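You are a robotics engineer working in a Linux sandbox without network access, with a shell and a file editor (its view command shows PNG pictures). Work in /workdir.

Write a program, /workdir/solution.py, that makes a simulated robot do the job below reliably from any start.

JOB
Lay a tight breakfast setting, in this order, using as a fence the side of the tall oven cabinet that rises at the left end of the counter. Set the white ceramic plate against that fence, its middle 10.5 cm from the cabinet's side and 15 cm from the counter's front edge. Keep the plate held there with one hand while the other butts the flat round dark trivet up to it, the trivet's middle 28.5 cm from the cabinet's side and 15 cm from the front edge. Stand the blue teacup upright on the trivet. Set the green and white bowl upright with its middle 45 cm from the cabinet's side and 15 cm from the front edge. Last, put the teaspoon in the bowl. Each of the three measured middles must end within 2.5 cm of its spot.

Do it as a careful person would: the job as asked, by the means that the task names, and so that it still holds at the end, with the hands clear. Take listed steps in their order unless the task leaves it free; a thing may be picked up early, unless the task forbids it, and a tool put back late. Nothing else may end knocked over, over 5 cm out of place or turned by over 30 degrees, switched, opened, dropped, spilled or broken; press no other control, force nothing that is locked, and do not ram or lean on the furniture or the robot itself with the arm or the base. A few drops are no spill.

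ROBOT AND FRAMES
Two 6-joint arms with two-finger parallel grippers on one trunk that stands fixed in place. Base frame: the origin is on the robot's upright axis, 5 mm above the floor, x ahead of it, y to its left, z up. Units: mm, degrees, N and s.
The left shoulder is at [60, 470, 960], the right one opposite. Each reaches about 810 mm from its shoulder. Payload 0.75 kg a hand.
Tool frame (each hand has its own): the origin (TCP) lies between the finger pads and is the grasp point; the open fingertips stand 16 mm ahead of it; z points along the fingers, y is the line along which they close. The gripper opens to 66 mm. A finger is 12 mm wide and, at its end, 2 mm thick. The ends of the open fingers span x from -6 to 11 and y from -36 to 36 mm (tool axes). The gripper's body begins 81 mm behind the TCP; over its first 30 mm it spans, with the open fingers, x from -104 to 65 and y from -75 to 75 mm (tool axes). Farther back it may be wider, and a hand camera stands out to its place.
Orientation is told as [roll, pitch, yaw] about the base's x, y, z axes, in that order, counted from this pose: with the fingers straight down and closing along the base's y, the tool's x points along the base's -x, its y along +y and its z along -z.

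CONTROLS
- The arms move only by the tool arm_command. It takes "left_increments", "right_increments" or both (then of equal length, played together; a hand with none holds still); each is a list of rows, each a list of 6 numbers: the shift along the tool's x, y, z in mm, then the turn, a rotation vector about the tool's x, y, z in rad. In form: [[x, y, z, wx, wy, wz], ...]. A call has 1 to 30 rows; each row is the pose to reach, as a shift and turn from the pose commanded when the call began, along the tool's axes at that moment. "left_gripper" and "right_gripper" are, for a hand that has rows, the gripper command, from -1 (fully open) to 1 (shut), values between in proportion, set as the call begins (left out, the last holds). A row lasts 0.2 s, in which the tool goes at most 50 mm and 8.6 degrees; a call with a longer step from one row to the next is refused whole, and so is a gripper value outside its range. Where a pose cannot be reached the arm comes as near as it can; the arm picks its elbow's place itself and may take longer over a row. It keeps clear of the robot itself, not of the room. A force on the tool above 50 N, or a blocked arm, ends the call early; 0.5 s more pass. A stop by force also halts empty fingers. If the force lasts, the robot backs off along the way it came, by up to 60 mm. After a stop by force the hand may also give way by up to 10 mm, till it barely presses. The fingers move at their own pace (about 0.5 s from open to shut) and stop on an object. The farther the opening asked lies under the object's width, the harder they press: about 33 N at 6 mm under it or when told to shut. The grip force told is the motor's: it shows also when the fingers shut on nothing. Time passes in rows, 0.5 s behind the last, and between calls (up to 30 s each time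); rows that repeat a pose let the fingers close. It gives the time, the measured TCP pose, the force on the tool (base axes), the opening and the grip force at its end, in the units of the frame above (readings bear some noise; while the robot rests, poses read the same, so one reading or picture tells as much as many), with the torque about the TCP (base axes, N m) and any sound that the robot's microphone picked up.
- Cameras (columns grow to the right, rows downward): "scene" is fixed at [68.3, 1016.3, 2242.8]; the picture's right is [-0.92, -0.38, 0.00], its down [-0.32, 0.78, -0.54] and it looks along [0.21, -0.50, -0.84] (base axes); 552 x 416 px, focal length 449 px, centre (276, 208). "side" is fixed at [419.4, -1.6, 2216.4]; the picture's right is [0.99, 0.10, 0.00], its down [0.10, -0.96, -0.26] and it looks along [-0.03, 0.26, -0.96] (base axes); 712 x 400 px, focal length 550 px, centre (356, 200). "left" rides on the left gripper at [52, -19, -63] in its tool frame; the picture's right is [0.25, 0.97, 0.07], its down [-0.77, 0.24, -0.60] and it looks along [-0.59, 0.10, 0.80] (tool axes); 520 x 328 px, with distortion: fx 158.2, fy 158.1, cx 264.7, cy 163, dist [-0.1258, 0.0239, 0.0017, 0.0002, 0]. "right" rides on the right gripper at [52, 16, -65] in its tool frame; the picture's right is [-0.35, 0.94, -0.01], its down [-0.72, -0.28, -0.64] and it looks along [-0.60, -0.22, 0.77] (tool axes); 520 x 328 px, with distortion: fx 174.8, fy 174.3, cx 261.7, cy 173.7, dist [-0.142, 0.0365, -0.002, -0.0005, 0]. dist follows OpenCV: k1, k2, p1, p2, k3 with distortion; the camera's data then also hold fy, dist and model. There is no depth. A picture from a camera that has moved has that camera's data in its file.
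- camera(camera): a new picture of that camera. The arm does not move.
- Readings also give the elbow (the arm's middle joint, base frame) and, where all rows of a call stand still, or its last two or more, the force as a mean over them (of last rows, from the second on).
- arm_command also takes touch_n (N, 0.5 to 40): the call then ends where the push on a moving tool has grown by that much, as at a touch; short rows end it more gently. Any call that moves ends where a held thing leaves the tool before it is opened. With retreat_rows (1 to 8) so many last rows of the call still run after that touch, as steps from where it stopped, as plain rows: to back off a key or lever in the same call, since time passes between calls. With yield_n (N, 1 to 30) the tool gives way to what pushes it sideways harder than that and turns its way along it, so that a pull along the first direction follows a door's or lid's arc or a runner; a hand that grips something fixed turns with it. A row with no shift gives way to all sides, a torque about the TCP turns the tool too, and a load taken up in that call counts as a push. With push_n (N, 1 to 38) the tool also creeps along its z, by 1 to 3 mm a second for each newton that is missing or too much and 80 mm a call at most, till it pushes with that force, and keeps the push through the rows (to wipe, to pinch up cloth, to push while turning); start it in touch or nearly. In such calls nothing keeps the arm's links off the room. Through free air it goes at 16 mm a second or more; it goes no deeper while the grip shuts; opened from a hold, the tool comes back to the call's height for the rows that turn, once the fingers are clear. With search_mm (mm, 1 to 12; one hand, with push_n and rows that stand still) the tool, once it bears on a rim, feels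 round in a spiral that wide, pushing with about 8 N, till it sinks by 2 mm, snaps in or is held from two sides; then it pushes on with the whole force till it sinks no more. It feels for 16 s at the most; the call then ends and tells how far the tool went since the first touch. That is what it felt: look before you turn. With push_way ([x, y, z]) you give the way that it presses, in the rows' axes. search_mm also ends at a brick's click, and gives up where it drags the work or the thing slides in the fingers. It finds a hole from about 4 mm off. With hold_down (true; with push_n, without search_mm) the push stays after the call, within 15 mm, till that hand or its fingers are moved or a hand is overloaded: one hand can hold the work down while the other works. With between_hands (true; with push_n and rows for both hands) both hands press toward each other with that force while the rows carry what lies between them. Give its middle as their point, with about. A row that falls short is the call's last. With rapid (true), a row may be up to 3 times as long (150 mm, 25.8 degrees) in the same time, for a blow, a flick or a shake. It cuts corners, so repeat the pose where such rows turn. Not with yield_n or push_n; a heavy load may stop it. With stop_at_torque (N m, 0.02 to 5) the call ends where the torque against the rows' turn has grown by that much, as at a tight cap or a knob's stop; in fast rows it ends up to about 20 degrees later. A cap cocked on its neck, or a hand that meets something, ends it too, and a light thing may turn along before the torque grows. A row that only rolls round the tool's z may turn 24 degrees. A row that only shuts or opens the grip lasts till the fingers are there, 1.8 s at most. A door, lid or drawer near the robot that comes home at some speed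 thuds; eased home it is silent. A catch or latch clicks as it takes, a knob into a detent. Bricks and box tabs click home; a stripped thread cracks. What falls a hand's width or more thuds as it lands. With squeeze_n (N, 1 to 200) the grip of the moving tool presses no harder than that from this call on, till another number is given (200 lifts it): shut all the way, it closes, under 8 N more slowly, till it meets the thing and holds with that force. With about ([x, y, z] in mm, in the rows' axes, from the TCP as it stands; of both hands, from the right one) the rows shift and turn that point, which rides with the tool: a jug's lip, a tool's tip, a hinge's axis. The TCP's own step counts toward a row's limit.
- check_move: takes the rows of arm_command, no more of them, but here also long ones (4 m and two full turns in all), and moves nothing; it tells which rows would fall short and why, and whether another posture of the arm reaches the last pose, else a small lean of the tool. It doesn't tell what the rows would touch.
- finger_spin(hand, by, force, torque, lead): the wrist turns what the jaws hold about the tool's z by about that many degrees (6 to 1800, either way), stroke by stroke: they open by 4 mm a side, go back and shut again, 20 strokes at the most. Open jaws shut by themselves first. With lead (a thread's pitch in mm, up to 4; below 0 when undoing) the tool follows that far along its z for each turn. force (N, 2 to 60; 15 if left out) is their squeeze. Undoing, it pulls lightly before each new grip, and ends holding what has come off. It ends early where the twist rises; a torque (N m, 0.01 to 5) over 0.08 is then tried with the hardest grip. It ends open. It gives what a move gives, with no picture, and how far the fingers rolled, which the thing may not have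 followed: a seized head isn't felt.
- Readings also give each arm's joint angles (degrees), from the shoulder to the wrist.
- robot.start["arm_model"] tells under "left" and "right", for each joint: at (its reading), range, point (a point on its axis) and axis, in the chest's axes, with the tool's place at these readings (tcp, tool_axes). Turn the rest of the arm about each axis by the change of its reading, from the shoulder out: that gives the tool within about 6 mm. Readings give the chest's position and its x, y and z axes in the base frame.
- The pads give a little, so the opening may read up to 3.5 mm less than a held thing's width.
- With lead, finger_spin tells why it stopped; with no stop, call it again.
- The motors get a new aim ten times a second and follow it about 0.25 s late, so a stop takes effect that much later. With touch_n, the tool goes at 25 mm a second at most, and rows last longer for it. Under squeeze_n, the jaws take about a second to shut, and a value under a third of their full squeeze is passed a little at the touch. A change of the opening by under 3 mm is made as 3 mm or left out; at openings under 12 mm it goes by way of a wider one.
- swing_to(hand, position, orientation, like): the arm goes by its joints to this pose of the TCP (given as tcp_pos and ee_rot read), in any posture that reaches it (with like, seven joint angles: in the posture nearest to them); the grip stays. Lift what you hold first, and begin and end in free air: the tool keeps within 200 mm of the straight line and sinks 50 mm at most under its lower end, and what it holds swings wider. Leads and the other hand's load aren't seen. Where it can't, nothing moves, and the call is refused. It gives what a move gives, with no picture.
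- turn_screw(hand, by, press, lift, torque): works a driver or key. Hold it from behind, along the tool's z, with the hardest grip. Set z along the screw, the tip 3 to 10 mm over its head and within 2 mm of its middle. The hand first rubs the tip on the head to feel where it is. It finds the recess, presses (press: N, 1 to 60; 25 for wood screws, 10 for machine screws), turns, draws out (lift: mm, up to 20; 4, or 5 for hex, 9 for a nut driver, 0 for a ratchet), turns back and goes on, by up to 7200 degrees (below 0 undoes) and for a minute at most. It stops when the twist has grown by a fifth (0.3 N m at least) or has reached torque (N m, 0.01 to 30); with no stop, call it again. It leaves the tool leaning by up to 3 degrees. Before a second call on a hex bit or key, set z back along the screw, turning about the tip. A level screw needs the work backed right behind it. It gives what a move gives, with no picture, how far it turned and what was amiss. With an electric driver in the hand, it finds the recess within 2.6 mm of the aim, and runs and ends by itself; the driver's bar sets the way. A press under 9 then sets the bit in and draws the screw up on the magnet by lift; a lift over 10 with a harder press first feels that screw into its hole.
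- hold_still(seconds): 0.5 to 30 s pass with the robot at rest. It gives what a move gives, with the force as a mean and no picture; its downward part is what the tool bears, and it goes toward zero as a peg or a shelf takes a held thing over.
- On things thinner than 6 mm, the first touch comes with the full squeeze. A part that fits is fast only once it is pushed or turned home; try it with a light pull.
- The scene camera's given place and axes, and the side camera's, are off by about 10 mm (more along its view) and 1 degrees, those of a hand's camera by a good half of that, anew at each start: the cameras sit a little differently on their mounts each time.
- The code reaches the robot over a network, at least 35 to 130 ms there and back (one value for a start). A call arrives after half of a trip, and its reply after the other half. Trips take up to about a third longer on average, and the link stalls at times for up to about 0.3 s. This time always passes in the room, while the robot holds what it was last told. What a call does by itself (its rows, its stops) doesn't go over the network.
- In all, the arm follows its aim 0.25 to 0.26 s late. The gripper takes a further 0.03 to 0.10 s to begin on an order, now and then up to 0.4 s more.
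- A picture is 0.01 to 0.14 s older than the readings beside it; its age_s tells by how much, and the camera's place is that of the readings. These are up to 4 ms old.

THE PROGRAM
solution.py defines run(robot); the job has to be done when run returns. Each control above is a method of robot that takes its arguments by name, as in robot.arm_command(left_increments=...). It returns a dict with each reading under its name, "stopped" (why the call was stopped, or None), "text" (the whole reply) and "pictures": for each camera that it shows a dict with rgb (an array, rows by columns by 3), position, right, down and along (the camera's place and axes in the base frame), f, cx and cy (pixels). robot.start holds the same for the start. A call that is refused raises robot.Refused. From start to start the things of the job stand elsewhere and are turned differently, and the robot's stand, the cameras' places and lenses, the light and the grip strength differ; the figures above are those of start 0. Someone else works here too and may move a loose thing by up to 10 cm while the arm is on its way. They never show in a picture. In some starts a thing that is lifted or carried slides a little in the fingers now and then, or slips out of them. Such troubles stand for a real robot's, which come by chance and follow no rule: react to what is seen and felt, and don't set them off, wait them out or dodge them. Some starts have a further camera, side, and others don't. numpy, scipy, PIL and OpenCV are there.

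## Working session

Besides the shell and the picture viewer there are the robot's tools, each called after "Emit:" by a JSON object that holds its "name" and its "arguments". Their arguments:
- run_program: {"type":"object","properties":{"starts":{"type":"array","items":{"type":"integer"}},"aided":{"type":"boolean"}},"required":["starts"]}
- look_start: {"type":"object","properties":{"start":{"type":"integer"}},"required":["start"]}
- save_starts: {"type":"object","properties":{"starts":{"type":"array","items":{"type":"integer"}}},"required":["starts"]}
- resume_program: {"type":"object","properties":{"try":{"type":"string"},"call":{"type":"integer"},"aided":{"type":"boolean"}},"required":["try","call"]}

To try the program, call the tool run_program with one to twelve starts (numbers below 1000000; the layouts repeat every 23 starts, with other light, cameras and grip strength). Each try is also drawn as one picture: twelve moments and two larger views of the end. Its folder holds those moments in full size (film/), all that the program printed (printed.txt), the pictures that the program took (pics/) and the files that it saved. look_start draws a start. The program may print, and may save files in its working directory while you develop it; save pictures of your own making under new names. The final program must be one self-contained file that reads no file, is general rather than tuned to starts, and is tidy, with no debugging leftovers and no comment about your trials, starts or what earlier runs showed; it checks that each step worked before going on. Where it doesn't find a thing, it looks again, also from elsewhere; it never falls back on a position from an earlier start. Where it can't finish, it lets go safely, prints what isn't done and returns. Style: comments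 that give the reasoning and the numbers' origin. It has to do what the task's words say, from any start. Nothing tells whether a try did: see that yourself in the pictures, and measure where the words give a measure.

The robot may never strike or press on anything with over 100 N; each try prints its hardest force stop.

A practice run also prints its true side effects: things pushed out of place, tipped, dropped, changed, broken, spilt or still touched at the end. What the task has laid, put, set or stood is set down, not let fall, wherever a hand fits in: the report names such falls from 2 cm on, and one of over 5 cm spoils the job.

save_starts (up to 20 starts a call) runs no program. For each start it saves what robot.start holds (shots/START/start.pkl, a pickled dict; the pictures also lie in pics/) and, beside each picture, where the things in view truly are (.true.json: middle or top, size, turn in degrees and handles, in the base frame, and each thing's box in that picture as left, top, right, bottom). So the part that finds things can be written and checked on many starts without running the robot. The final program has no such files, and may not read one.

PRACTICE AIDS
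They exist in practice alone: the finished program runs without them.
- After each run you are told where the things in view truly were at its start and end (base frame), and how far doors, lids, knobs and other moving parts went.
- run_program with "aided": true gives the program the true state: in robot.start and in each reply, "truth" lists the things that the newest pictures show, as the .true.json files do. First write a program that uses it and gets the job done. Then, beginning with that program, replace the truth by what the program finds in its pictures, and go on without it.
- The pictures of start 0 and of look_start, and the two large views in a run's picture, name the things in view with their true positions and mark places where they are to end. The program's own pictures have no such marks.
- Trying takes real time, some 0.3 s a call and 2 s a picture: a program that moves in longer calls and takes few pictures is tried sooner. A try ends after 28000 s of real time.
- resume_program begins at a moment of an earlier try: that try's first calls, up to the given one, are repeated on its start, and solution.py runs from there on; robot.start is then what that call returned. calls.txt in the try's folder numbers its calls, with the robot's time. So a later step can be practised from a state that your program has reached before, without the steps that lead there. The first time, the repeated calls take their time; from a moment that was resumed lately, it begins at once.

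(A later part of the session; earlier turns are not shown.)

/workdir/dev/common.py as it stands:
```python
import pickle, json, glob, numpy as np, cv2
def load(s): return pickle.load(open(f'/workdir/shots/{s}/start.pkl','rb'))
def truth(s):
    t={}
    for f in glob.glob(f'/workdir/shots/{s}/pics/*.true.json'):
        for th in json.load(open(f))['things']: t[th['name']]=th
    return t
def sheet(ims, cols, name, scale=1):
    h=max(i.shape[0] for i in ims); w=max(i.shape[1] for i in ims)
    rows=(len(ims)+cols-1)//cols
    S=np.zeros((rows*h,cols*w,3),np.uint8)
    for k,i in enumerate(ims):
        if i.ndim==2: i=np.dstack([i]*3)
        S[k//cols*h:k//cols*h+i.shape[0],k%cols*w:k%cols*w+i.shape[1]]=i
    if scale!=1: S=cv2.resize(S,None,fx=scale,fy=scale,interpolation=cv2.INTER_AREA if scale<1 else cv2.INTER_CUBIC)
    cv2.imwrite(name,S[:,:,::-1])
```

View /workdir/dev/v/scene_a.png

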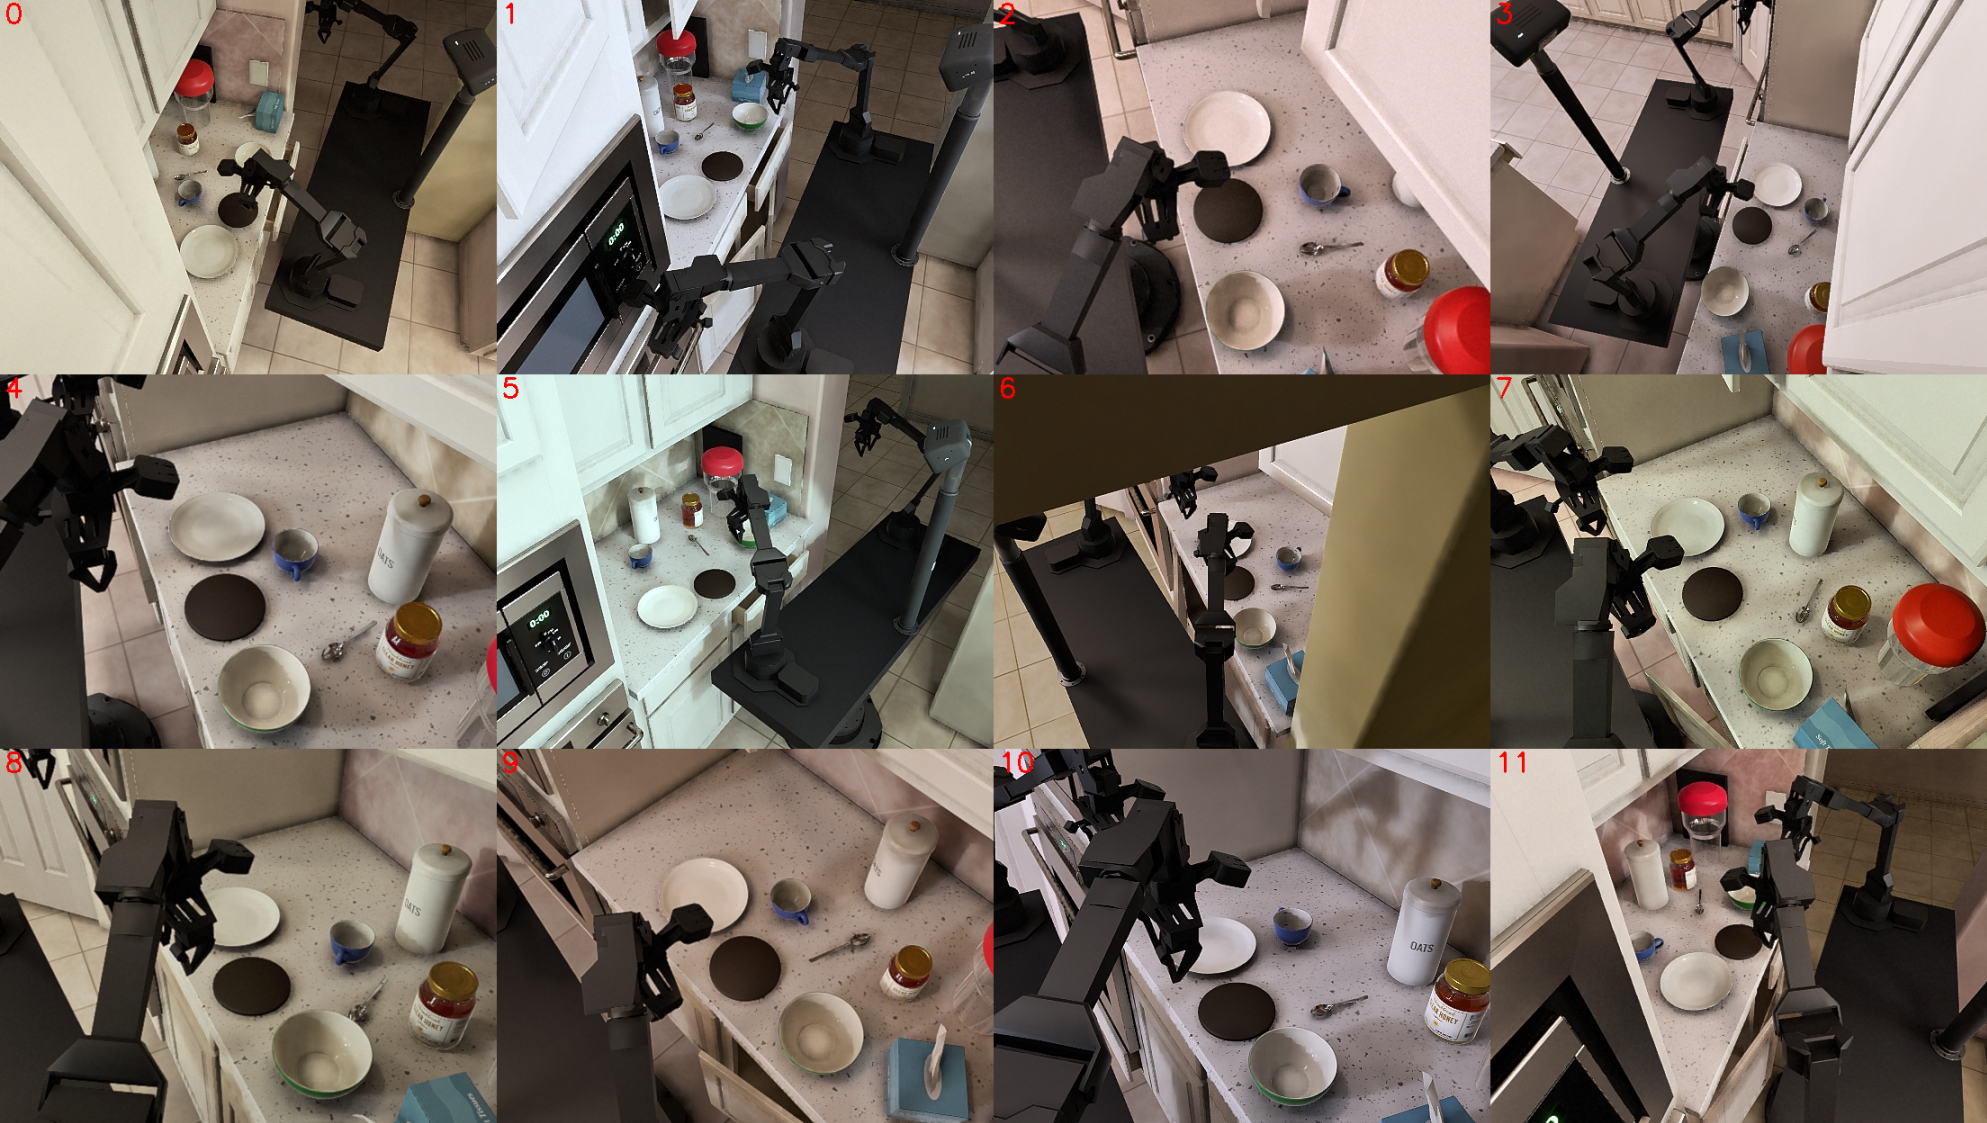

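View /workdir/dev/v/side_a.png

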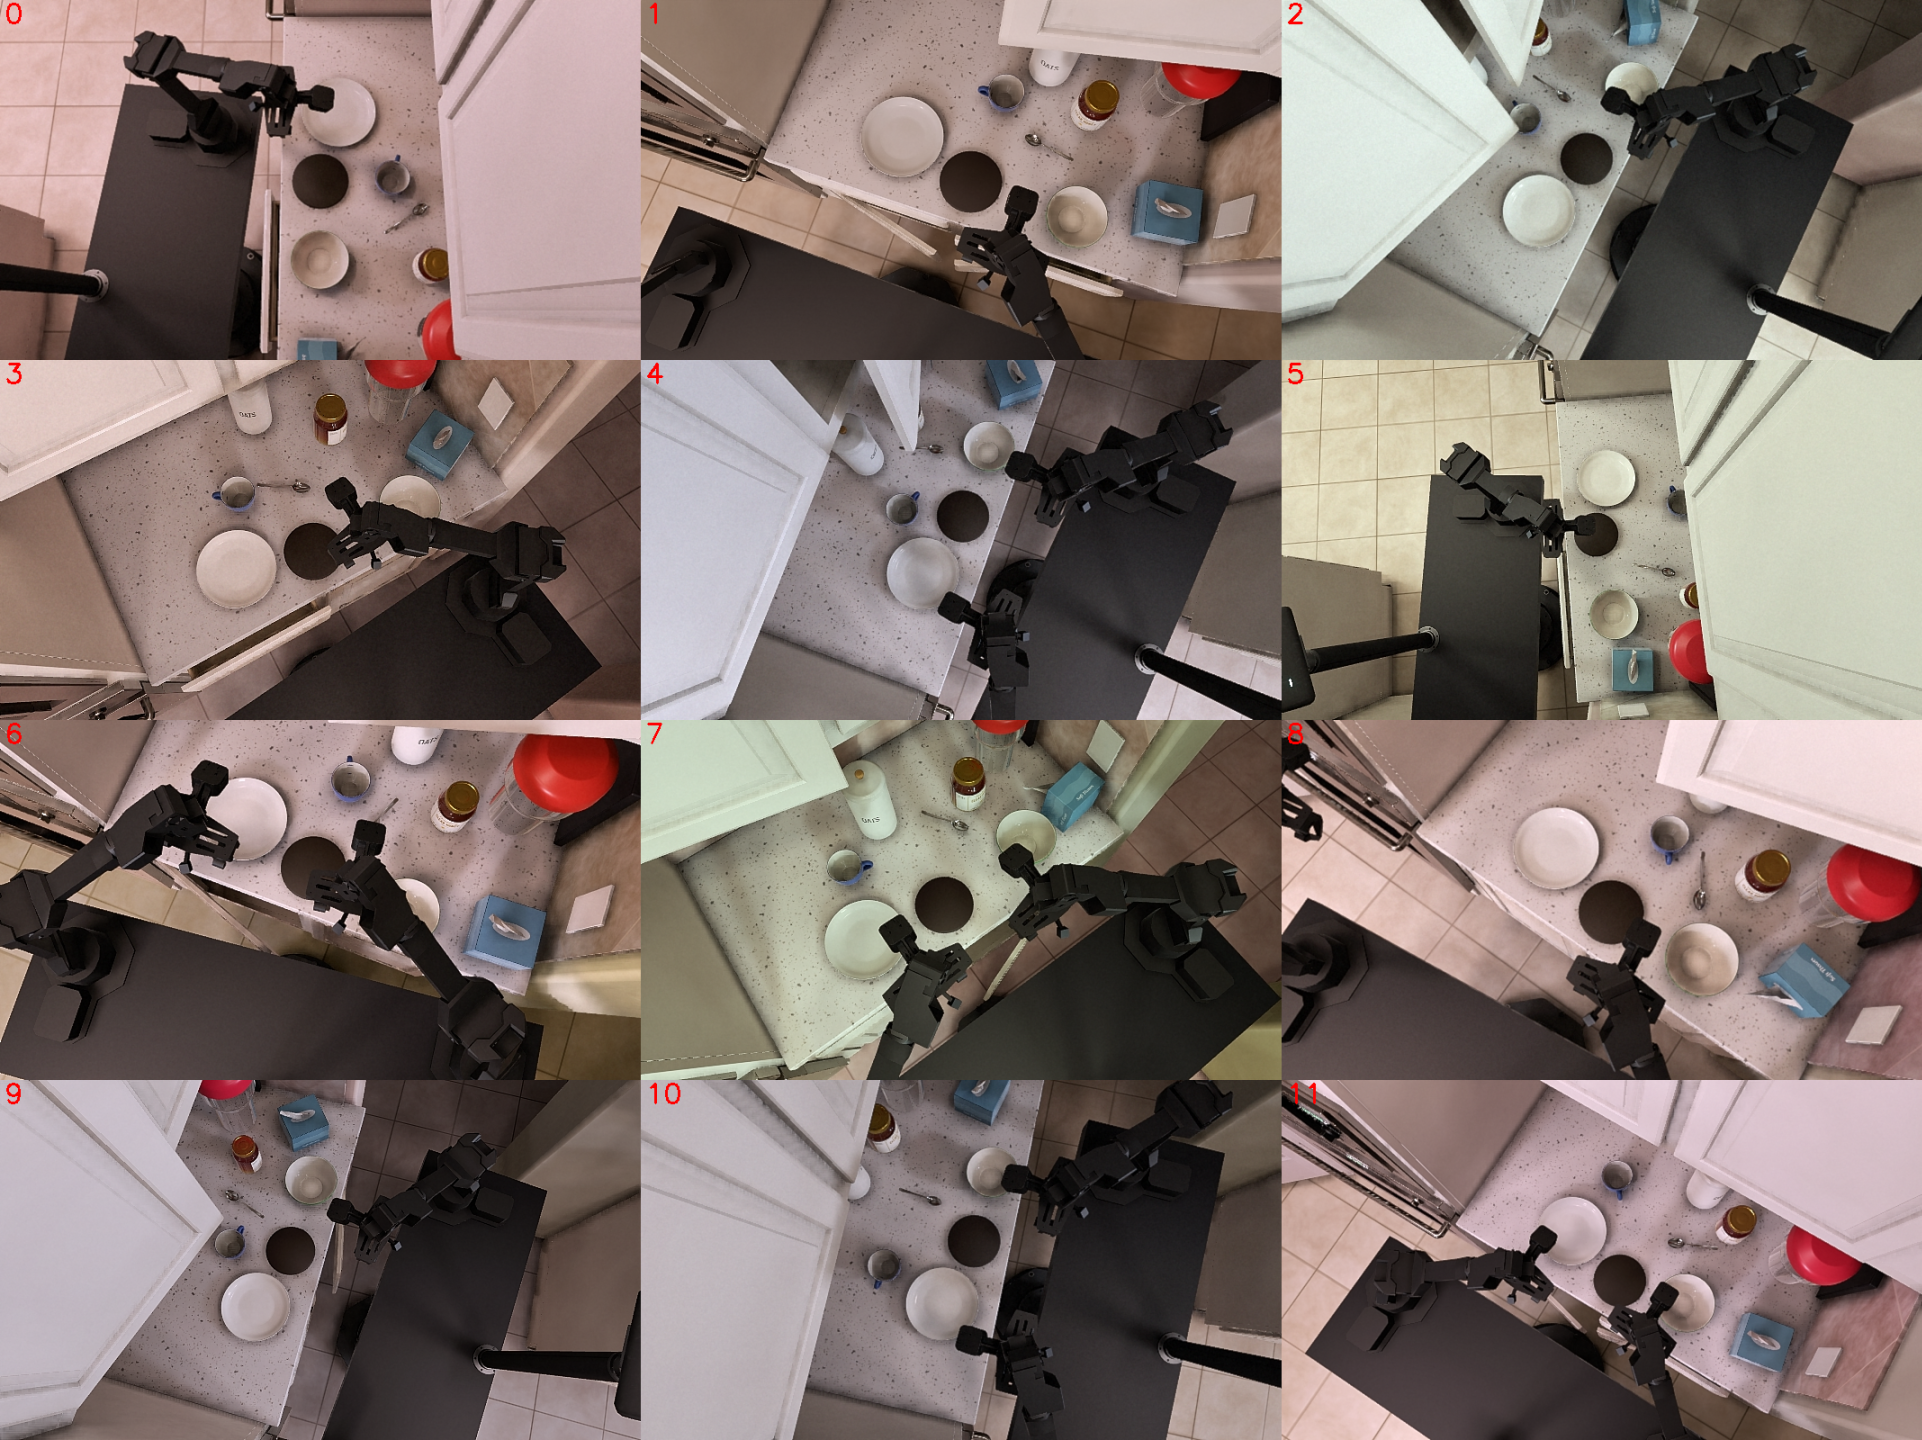

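View /workdir/dev/v/scene_b.png

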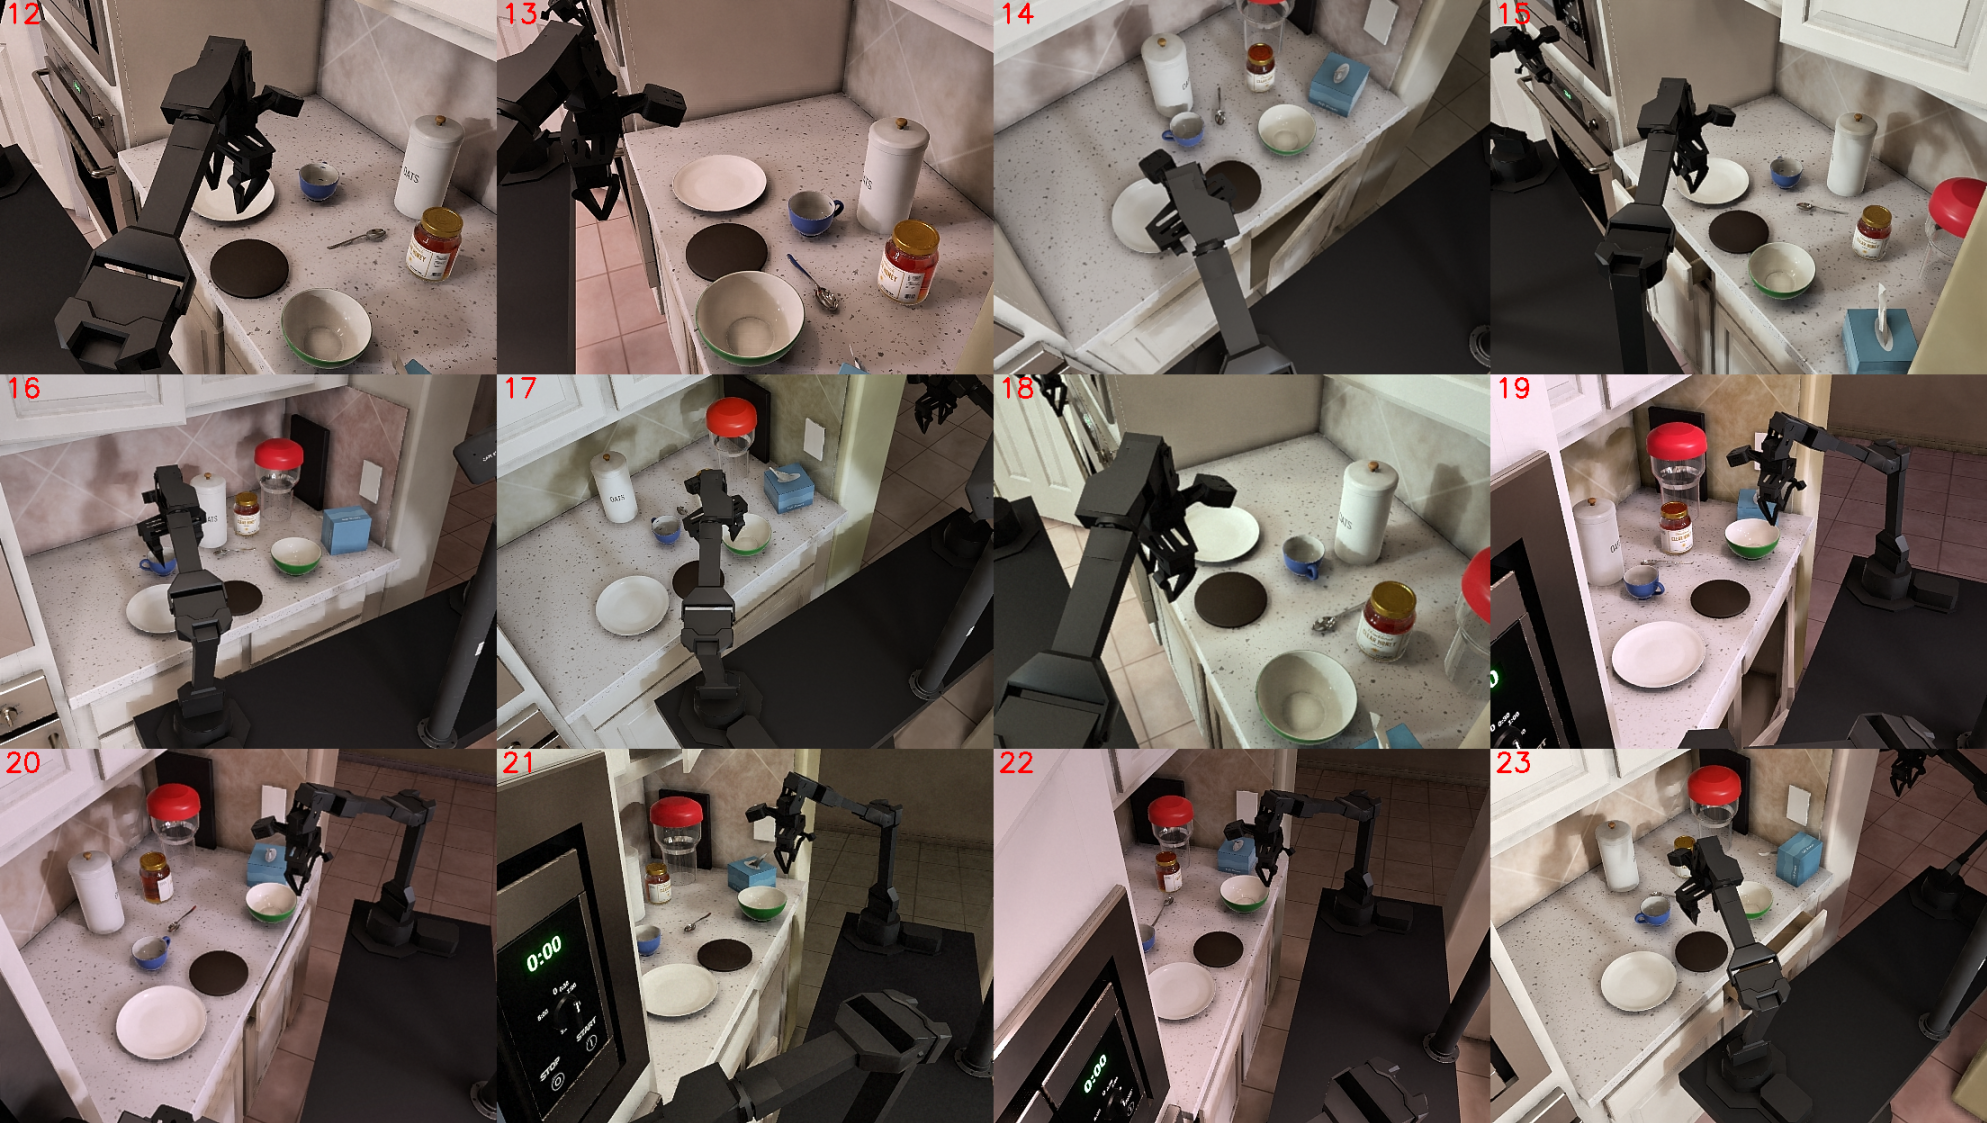

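View /workdir/dev/v/left_a.png

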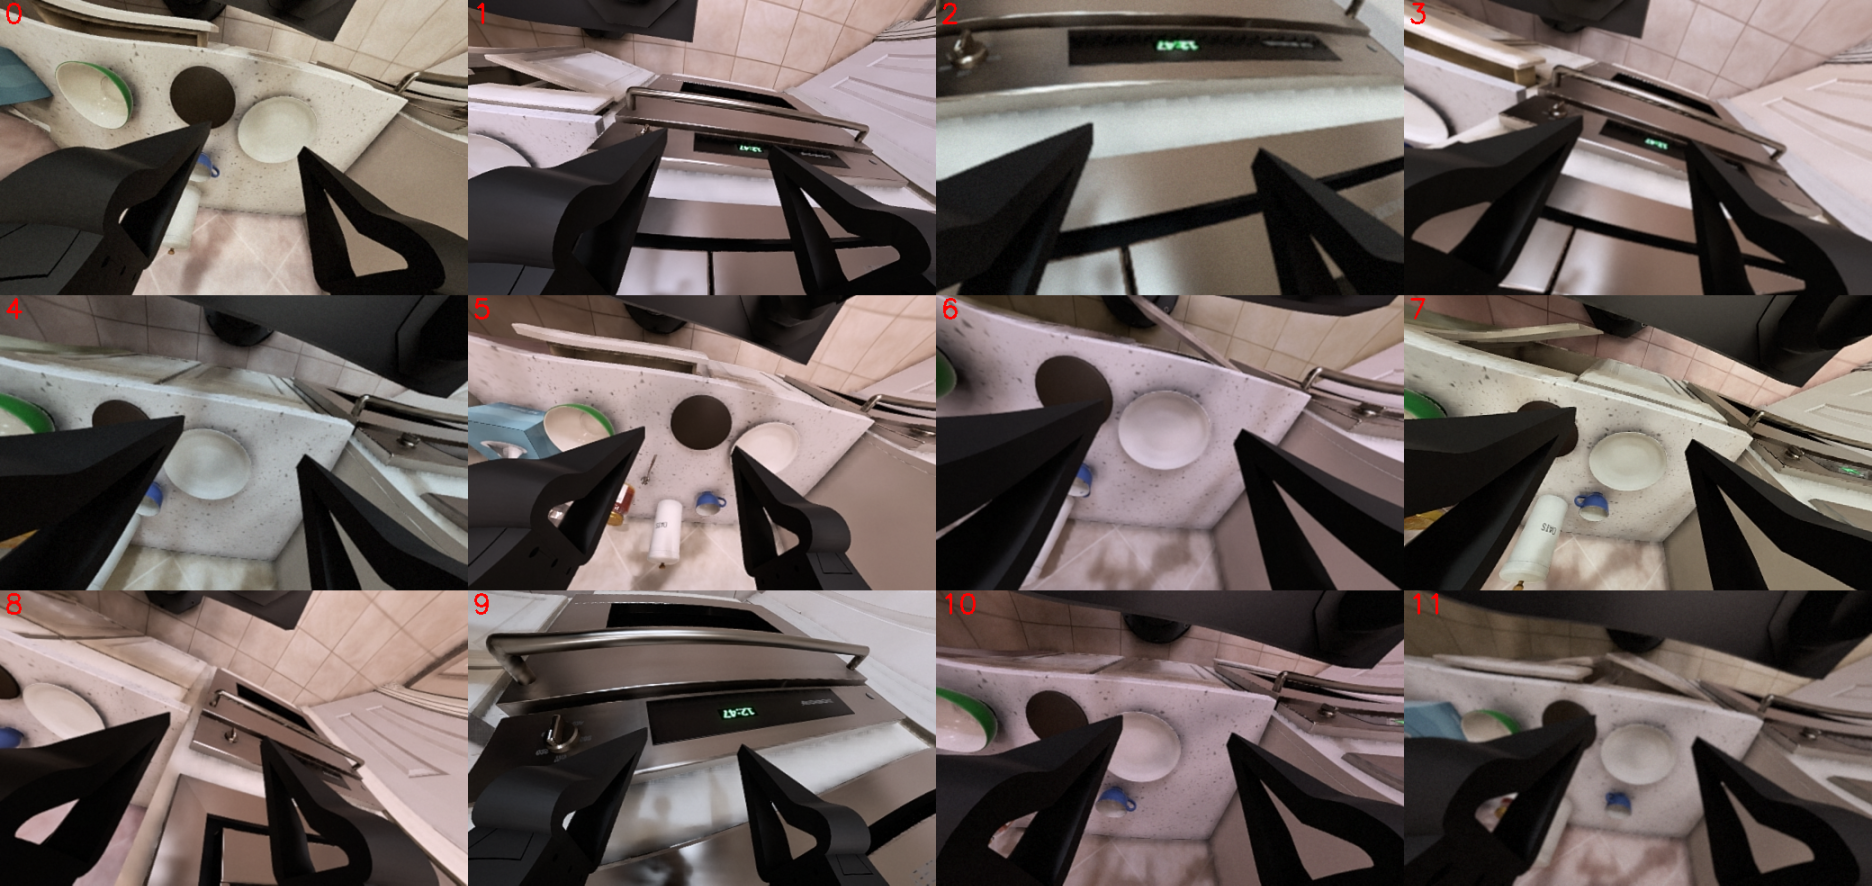

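View /workdir/dev/v/right_a.png

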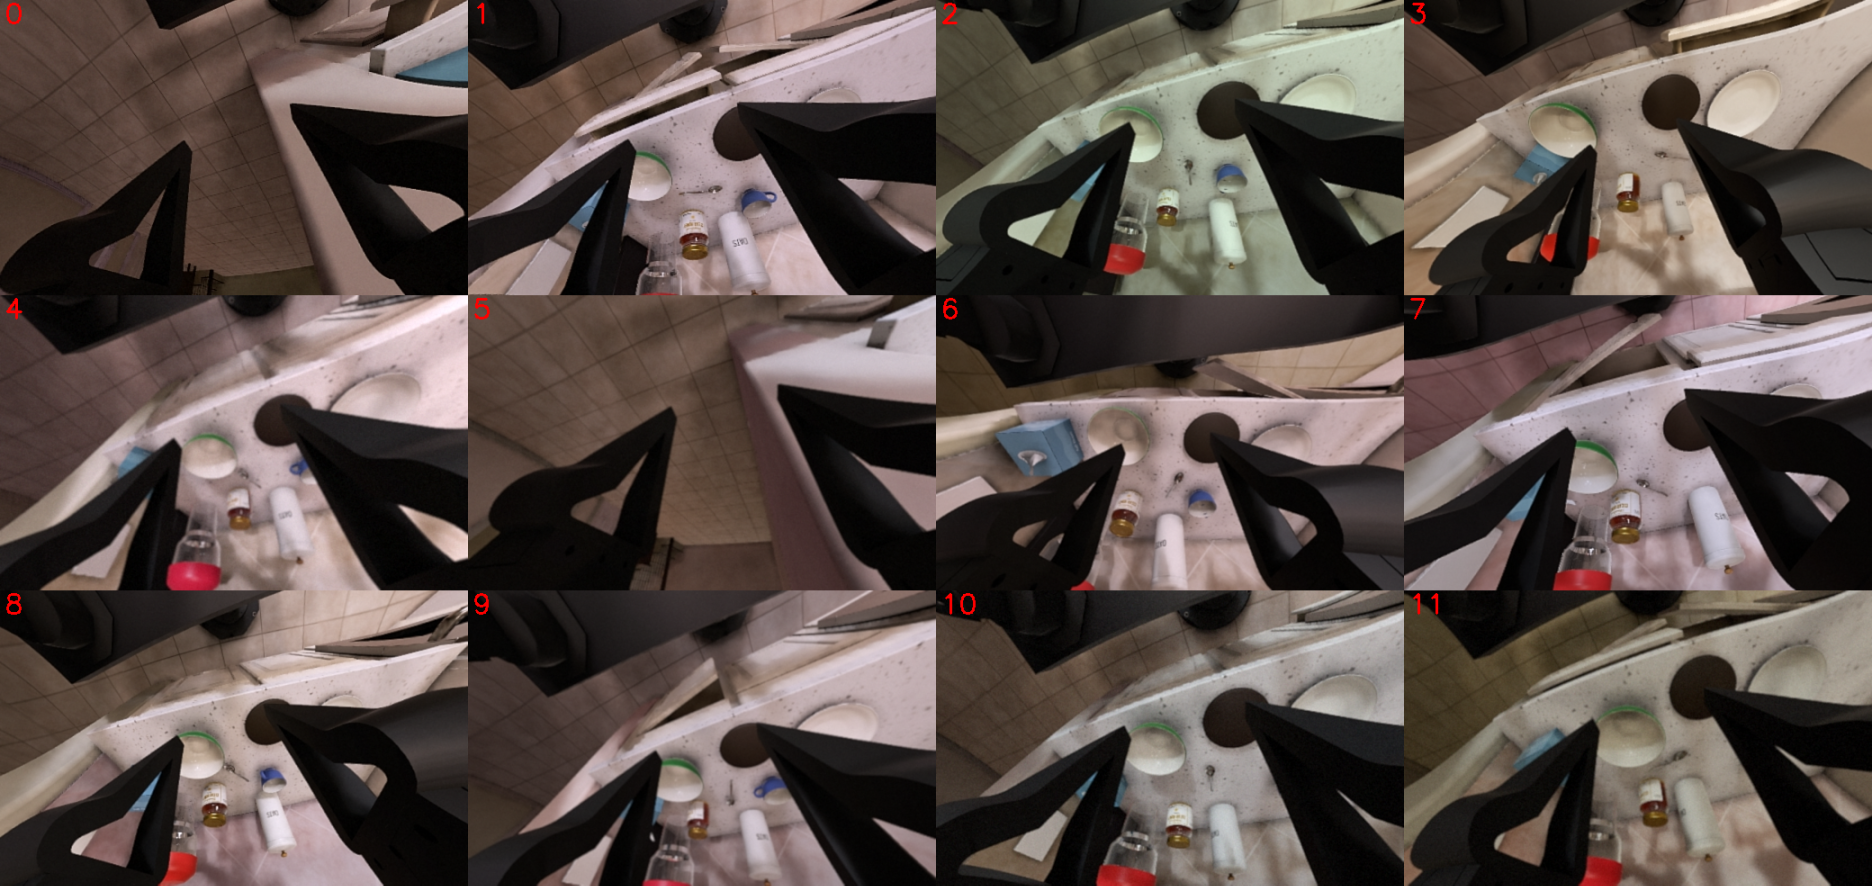

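```bash
cd /workdir/dev; cat >> common.py <<'E'
def frame(t):
    c=t['back counter']; k=c['size'][0]/600; a=np.radians(c['yaw'])
    U=np.array([np.cos(a),np.sin(a)]);V=np.array([-U[1],U[0]])
    O=np.array(c['top'][:2])-340*k*U-250*k*V
    return O,U,V,c['top'][2],k
E
python3 -c "
from common import *
np.set_printoptions(precision=0,suppress=True)
L=np.array([60,470]);R=np.array([60,-470])
for s in range(23):
    d=load(s);t=truth(s);O,U,V,z,k=frame(t)
    out=f'{s} O{O} z{z:.0f} '
    for n in ['round trivet','teacup','cereal bowl','teaspoon']:
        p=np.array(t[n]['centre'][:2]);out+=f'| {n[-4:]} {(p-O)@U:.0f},{(p-O)@V:.0f} L{np.linalg.norm(p-L):.0f} R{np.linalg.norm(p-R):.0f} '
    for u in (280,450):
        p=O+u*U+150*V;out+=f'| g{u} L{np.linalg.norm(p-L):.0f} R{np.linalg.norm(p-R):.0f} '
    print(out)
for s in [1,2,9,12,15,21,33,4,8,13,16]:
    d=load(s);print(s,d['left_tcp_pos'],d['left_ee_rot'],d['left_joint angles'],d['right_ee_rot'])
from scipy.spatial.transform import Rotation as Ro
np.set_printoptions(precision=2,suppress=True)
for s in range(10):
  d=load(s)
  for h in ['left','right']:
    Rm=Ro.from_euler('xyz',d[h+'_ee_rot'],degrees=True).as_matrix()@np.diag([-1,1,-1]);p=d['pictures'][h]
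    print(s,h,Rm.T@(p['position']-d[h+'_tcp_pos']),Rm.T@p['along'],p['f'],p['dist'][:2])
"
```

```text
0 O[230. 820.] z925 | ivet 496,101 L348 R869 | acup 492,292 L522 R976 | bowl 713,100 L490 R684 | poon 602,325 L596 R914 | g280 L359 R1084 | g450 L375 R933 
1 O[359. 412.] z921 | ivet 488,100 L681 R568 | acup 492,320 L832 R742 | bowl 743,89 L895 R425 | poon 645,239 L889 R600 | g280 L565 R756 | g450 L682 R630 
2 O[315. 369.] z912 | ivet 487,100 L691 R507 | acup 513,306 L834 R659 | bowl 714,71 L882 R362 | poon 630,285 L911 R591 | g280 L558 R695 | g450 L687 R569 
3 O[340. 347.] z907 | ivet 489,100 L704 R466 | acup 379,319 L773 R698 | bowl 752,77 L925 R298 | poon 506,294 L839 R601 | g280 L579 R663 | g450 L702 R528 
4 O[310. 346.] z908 | ivet 488,101 L721 R526 | acup 455,255 L779 R675 | bowl 689,96 L901 R440 | poon 636,282 L941 R634 | g280 L577 R700 | g450 L713 R589 
5 O[240. 849.] z924 | ivet 501,102 L343 R890 | acup 412,388 L602 R1119 | bowl 769,139 L537 R684 | poon 633,287 L568 R884 | g280 L371 R1111 | g450 L373 R958 
6 O[338. 499.] z913 | ivet 488,100 L569 R575 | acup 498,317 L736 R698 | bowl 715,68 L740 R369 | poon 591,266 L758 R597 | g280 L478 R784 | g450 L577 R633 
7 O[337. 480.] z920 | ivet 512,113 L636 R586 | acup 368,320 L696 R834 | bowl 771,123 L860 R438 | poon 647,310 L866 R661 | g280 L505 R794 | g450 L613 R658 
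8 O[437. 413.] z922 | ivet 487,100 L693 R569 | acup 509,304 L860 R705 | bowl 711,113 L875 R435 | poon 618,281 L914 R627 | g280 L606 R766 | g450 L703 R630 
9 O[319. 397.] z916 | ivet 488,100 L684 R567 | acup 463,265 L763 R717 | bowl 702,93 L872 R461 | poon 593,279 L872 R672 | g280 L551 R746 | g450 L680 R630 
10 O[295. 332.] z893 | ivet 479,98 L708 R486 | acup 350,318 L740 R739 | bowl 666,88 L875 R385 | poon 575,273 L881 R590 | g280 L572 R664 | g450 L709 R545 
11 O[316. 422.] z912 | ivet 487,99 L646 R545 | acup 340,336 L710 R818 | bowl 675,131 L824 R455 | poon 618,295 L868 R627 | g280 L524 R739 | g450 L646 R607 
12 O[347. 263.] z920 | ivet 508,77 L784 R380 | acup 386,331 L850 R657 | bowl 715,91 L975 R303 | poon 552,302 L949 R552 | g280 L645 R599 | g450 L775 R474 
13 O[327. 393.] z917 | ivet 486,98 L689 R569 | acup 488,281 L800 R723 | bowl 679,70 L849 R451 | poon 607,208 L850 R606 | g280 L560 R747 | g450 L688 R633 
14 O[313. 710.] z901 | ivet 480,99 L432 R789 | acup 473,281 L589 R895 | bowl 671,118 L575 R639 | poon 609,313 L682 R816 | g280 L410 R991 | g450 L461 R840 
15 O[317. 325.] z905 | ivet 487,100 L736 R503 | acup 400,321 L799 R735 | bowl 680,77 L902 R400 | poon 550,327 L914 R677 | g280 L594 R677 | g450 L730 R565 
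16 O[217. 721.] z929 | ivet 496,100 L375 R761 | acup 368,325 L516 R986 | bowl 719,121 L563 R583 | poon 615,298 L603 R778 | g280 L326 R978 | g450 L387 R825 
17 O[222. 802.] z917 | ivet 487,99 L349 R863 | acup 525,301 L547 R947 | bowl 679,103 L478 R703 | poon 624,305 L596 R877 | g280 L353 R1070 | g450 L379 R920 
18 O[385. 400.] z908 | ivet 487,100 L685 R543 | acup 491,273 L808 R669 | bowl 773,103 L928 R385 | poon 628,280 L910 R604 | g280 L581 R737 | g450 L691 R604 
19 O[307. 391.] z924 | ivet 535,110 L713 R491 | acup 480,285 L774 R664 | bowl 757,106 L911 R381 | poon 621,304 L894 R613 | g280 L537 R708 | g450 L664 R579 
20 O[399. 400.] z910 | ivet 488,100 L689 R546 | acup 461,266 L788 R684 | bowl 746,60 L883 R355 | poon 632,282 L918 R604 | g280 L588 R741 | g450 L695 R607 
21 O[339. 398.] z918 | ivet 487,99 L675 R537 | acup 433,319 L783 R739 | bowl 726,69 L871 R376 | poon 621,236 L863 R571 | g280 L555 R728 | g450 L676 R599 
22 O[336. 354.] z898 | ivet 482,98 L703 R500 | acup 413,314 L791 R710 | bowl 695,80 L883 R367 | poon 592,326 L928 R634 | g280 L580 R686 | g450 L706 R559 
1 [227.9, 641.9, 1168.2] [-0.3, 0.3, 0.1] [-45.7, -18.6, 0.0, 88.2, 0.0, 110.9, -45.7] [-0.5, 0.4, 0.0]
2 [226.9, 641.7, 1160.5] [20.5, -18.7, -3.4] [-45.6, -37.4, 0.0, 107.3, -0.2, 82.6, -45.7] [-0.5, 0.4, 0.1]
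9 [226.0, 639.4, 1035.9] [20.7, -19.2, -3.5] [-45.6, -41.9, 0.0, 133.9, 0.0, 60.1, -45.6] [-0.5, 0.4, 0.2]
12 [227.4, 642.2, 1190.0] [-0.3, 0.3, 0.1] [-45.7, -17.0, 0.0, 82.3, -0.1, 115.2, -45.7] [-0.3, 0.5, 0.0]
15 [226.3, 641.1, 1035.9] [21.2, -18.9, -4.0] [-45.6, -41.8, 0.0, 134.0, -0.3, 59.7, -46.0] [-0.4, 0.4, 0.0]
21 [227.1, 640.4, 1036.3] [-0.4, 0.4, 0.0] [-45.6, -22.2, 0.0, 116.8, 0.0, 86.0, -45.7] [-0.3, 0.5, 0.0]
33 [224.6, 639.3, 908.8] [20.8, -19.0, -3.6] [-45.7, -32.5, 0.0, 154.6, -0.2, 30.1, -45.6] [-0.4, 0.5, 0.1]
4 [279.0, 81.0, 1157.3] [0.7, 0.5, 0.0] [60.6, 29.2, 0.0, 27.6, 0.2, 124.0, 60.6] [-0.5, 0.5, 0.2]
8 [300.6, 470.5, 1175.4] [0.1, 0.5, 0.0] [-0.1, -18.0, 0.0, 86.2, -0.1, 112.4, -0.1] [-0.5, 0.4, 0.1]
13 [292.9, 411.0, 1171.8] [-7.6, -27.2, 1.8] [14.1, -36.8, 0.0, 104.9, 0.2, 83.8, 14.1] [-0.6, 0.3, -0.1]
16 [271.6, 422.7, 1184.8] [0.2, 0.5, 0.0] [12.7, -21.5, 0.0, 87.2, -0.1, 114.9, 12.6] [0.2, 0.4, -0.1]
0 left [ 51.14 -18.29 -62.68] [-0.59  0.1   0.8 ] 158.2 [-0.13  0.02]
0 right [ 52.14  14.53 -63.95] [-0.6  -0.22  0.77] 174.8 [-0.14  0.04]
1 left [ 46.06 -17.65 -63.37] [-0.57  0.14  0.81] 178.7 [-0.11  0.02]
1 right [ 50.45  10.24 -64.74] [-0.52 -0.16  0.84] 172.8 [-0.13  0.03]
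2 left [ 52.79 -11.4  -62.79] [-0.57  0.1   0.82] 273.8 [-0.08 -0.01]
2 right [ 45.63  12.81 -65.3 ] [-0.59 -0.21  0.78] 158.8 [-0.08  0.01]
3 left [ 47.15 -10.13 -61.36] [-0.59  0.09  0.81] 174.9 [-0.13  0.04]
3 right [ 49.94  19.23 -65.61] [-0.64 -0.15  0.76] 147.0 [-0.09  0.02]
4 left [ 52.65  -9.63 -63.17] [-0.5   0.15  0.85] 187.3 [-0.16  0.05]
4 right [ 49.79  16.42 -62.81] [-0.61 -0.17  0.77] 170.9 [-0.08  0.03]
5 left [ 45.89  -6.81 -55.7 ] [-0.59  0.16  0.79] 164.9 [-0.13  0.03]
5 right [ 53.97  10.6  -65.33] [-0.63 -0.21  0.75] 165.2 [-0.09  0.03]
6 left [ 41.21 -15.04 -61.45] [-0.58  0.17  0.8 ] 172.9 [-0.13  0.04]
6 right [ 54.64  11.8  -66.15] [-0.51 -0.12  0.85] 148.2 [-0.09  0.02]
7 left [ 46.06 -18.52 -65.38] [-0.51  0.15  0.84] 174.3 [-0.13  0.04]
7 right [ 49.46  16.92 -66.11] [-0.56 -0.12  0.82] 193.3 [-0.16  0.05]
8 left [ 54.69  -8.88 -67.04] [-0.57  0.13  0.81] 156.7 [-0.1   0.02]
8 right [ 49.03  12.72 -64.57] [-0.51 -0.14  0.85] 148.4 [-0.1   0.02]
9 left [ 50.65  -9.43 -63.62] [-0.59  0.13  0.8 ] 175.4 [-0.11  0.02]
9 right [ 47.6   13.3  -64.49] [-0.52 -0.17  0.84] 162.7 [-0.08  0.03]
```

Emit:
{"name": "look_start", "arguments": {"start": 33}}

```text
time: 0.0
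left_tcp_pos: [224.6, 639.3, 908.8]
left_ee_rot: [20.8, -19.0, -3.6]
left_force: [0.1, -0.3, 0.8]
left_ft_torque: [-0.06, 0.03, -0.02]
left_opening: 65.9
left_finger_force: 0.0
left_joint angles: [-45.7, -32.5, 0.0, 154.6, -0.2, 30.1, -45.6]
left_elbow: [-18.1, 391.0, 1245.0]
right_tcp_pos: [296.7, -193.9, 1142.1]
right_ee_rot: [-0.4, 0.5, 0.1]
right_force: [0.0, -0.6, -0.6]
right_ft_torque: [0.02, -0.06, -0.03]
right_opening: 65.9
right_finger_force: 0.1
right_joint angles: [49.3, 3.6, 0.0, 69.6, 0.2, 107.4, 49.3]
right_elbow: [110.8, -411.1, 1256.0]
chest position: [0.0, 0.0, 959.8]
chest axes: [[1.0, 0.0004, 0.0], [-0.0004, 1.0, 0.0], [0.0, 0.0, 1.0]]
pictures: runs/003_start33/pics/000_scene.png, runs/003_start33/pics/000_right.png, runs/003_start33/pics/000_left.png, runs/003_start33/pics/000_side.png
```

```bash
cd /workdir/dev; python3 -c "
from common import *
d=load(33)
ims=[d['pictures'][c]['rgb'] for c in ['side','left']]
d=load(12);ims+=[d['pictures'][c]['rgb'] for c in ['side','scene']]
d=load(35);ims+=[d['pictures'][c]['rgb'] for c in ['side','scene']]
sheet(ims,2,'v/a.png')
"
```

```text
(no output)
```

View /workdir/dev/v/a.png

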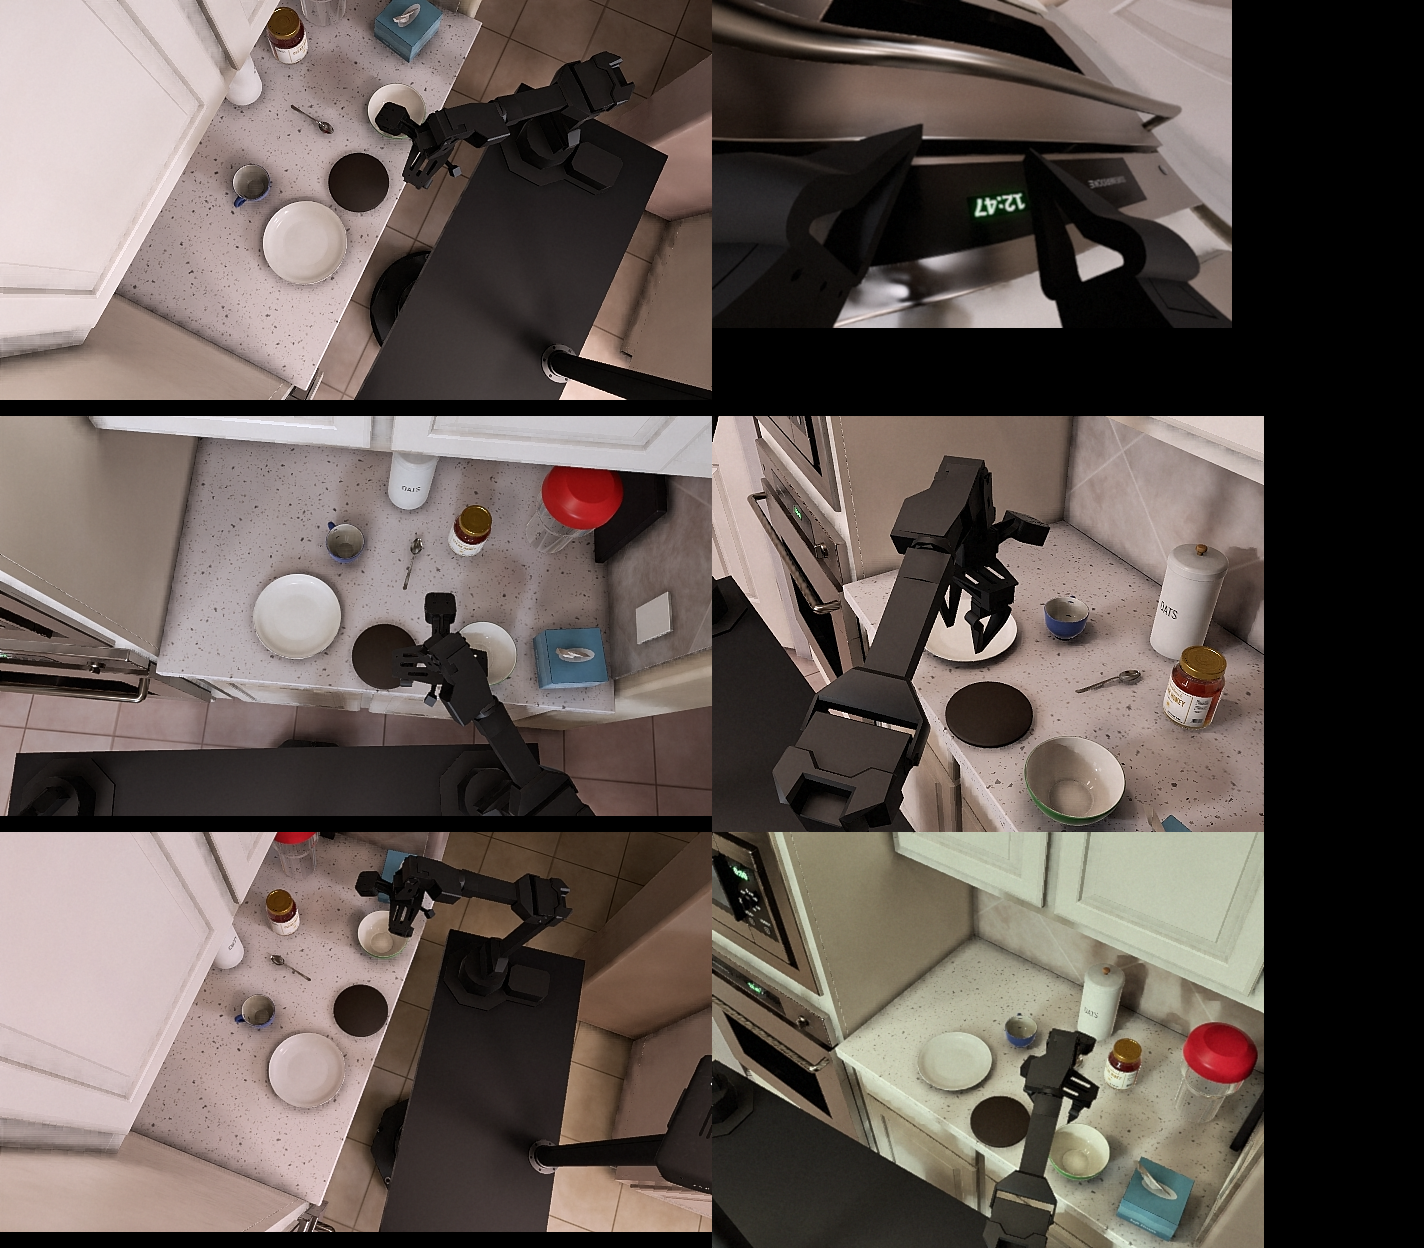

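```bash
cd /workdir/dev; cat > t1.py <<'E'
from common import *
def proj(p,P):
    R=np.array([p['right'],p['down'],p['along']]);q=(P-p['position'])@R.T
    z=np.maximum(q[...,2],1e-3);x=q[...,0]/z;y=q[...,1]/z
    if 'dist' in p:
        k1,k2,p1,p2,k3=p['dist'];r=x*x+y*y;g=1+k1*r+k2*r*r+k3*r**3
        x,y=x*g+2*p1*x*y+p2*(r+2*x*x),y*g+p1*(r+2*y*y)+2*p2*x*y
    return np.stack([p['cx']+p['f']*x,p['cy']+p.get('fy',p['f'])*y],-1)
ims=[]
for s in [4,7,11]:
    d=load(s);O,U,V,z,k=frame(truth(s))
    u,v=np.meshgrid(np.arange(-100,1000,2.0),np.arange(650,-100,-2.0))
    P=np.dstack([O[0]+u*U[0]+v*V[0],O[1]+u*U[1]+v*V[1],0*u+z])
    for c in ['side','left','right']:
        m=proj(d['pictures'][c],P).astype(np.float32)
        im=cv2.remap(d['pictures'][c]['rgb'],m[...,0],m[...,1],cv2.INTER_CUBIC)
        cv2.drawMarker(im,(50,325),(255,0,0))
        ims.append(im)
sheet(ims,3,'v/a.png')
E
python3 t1.py
```

```text
(no output)
```

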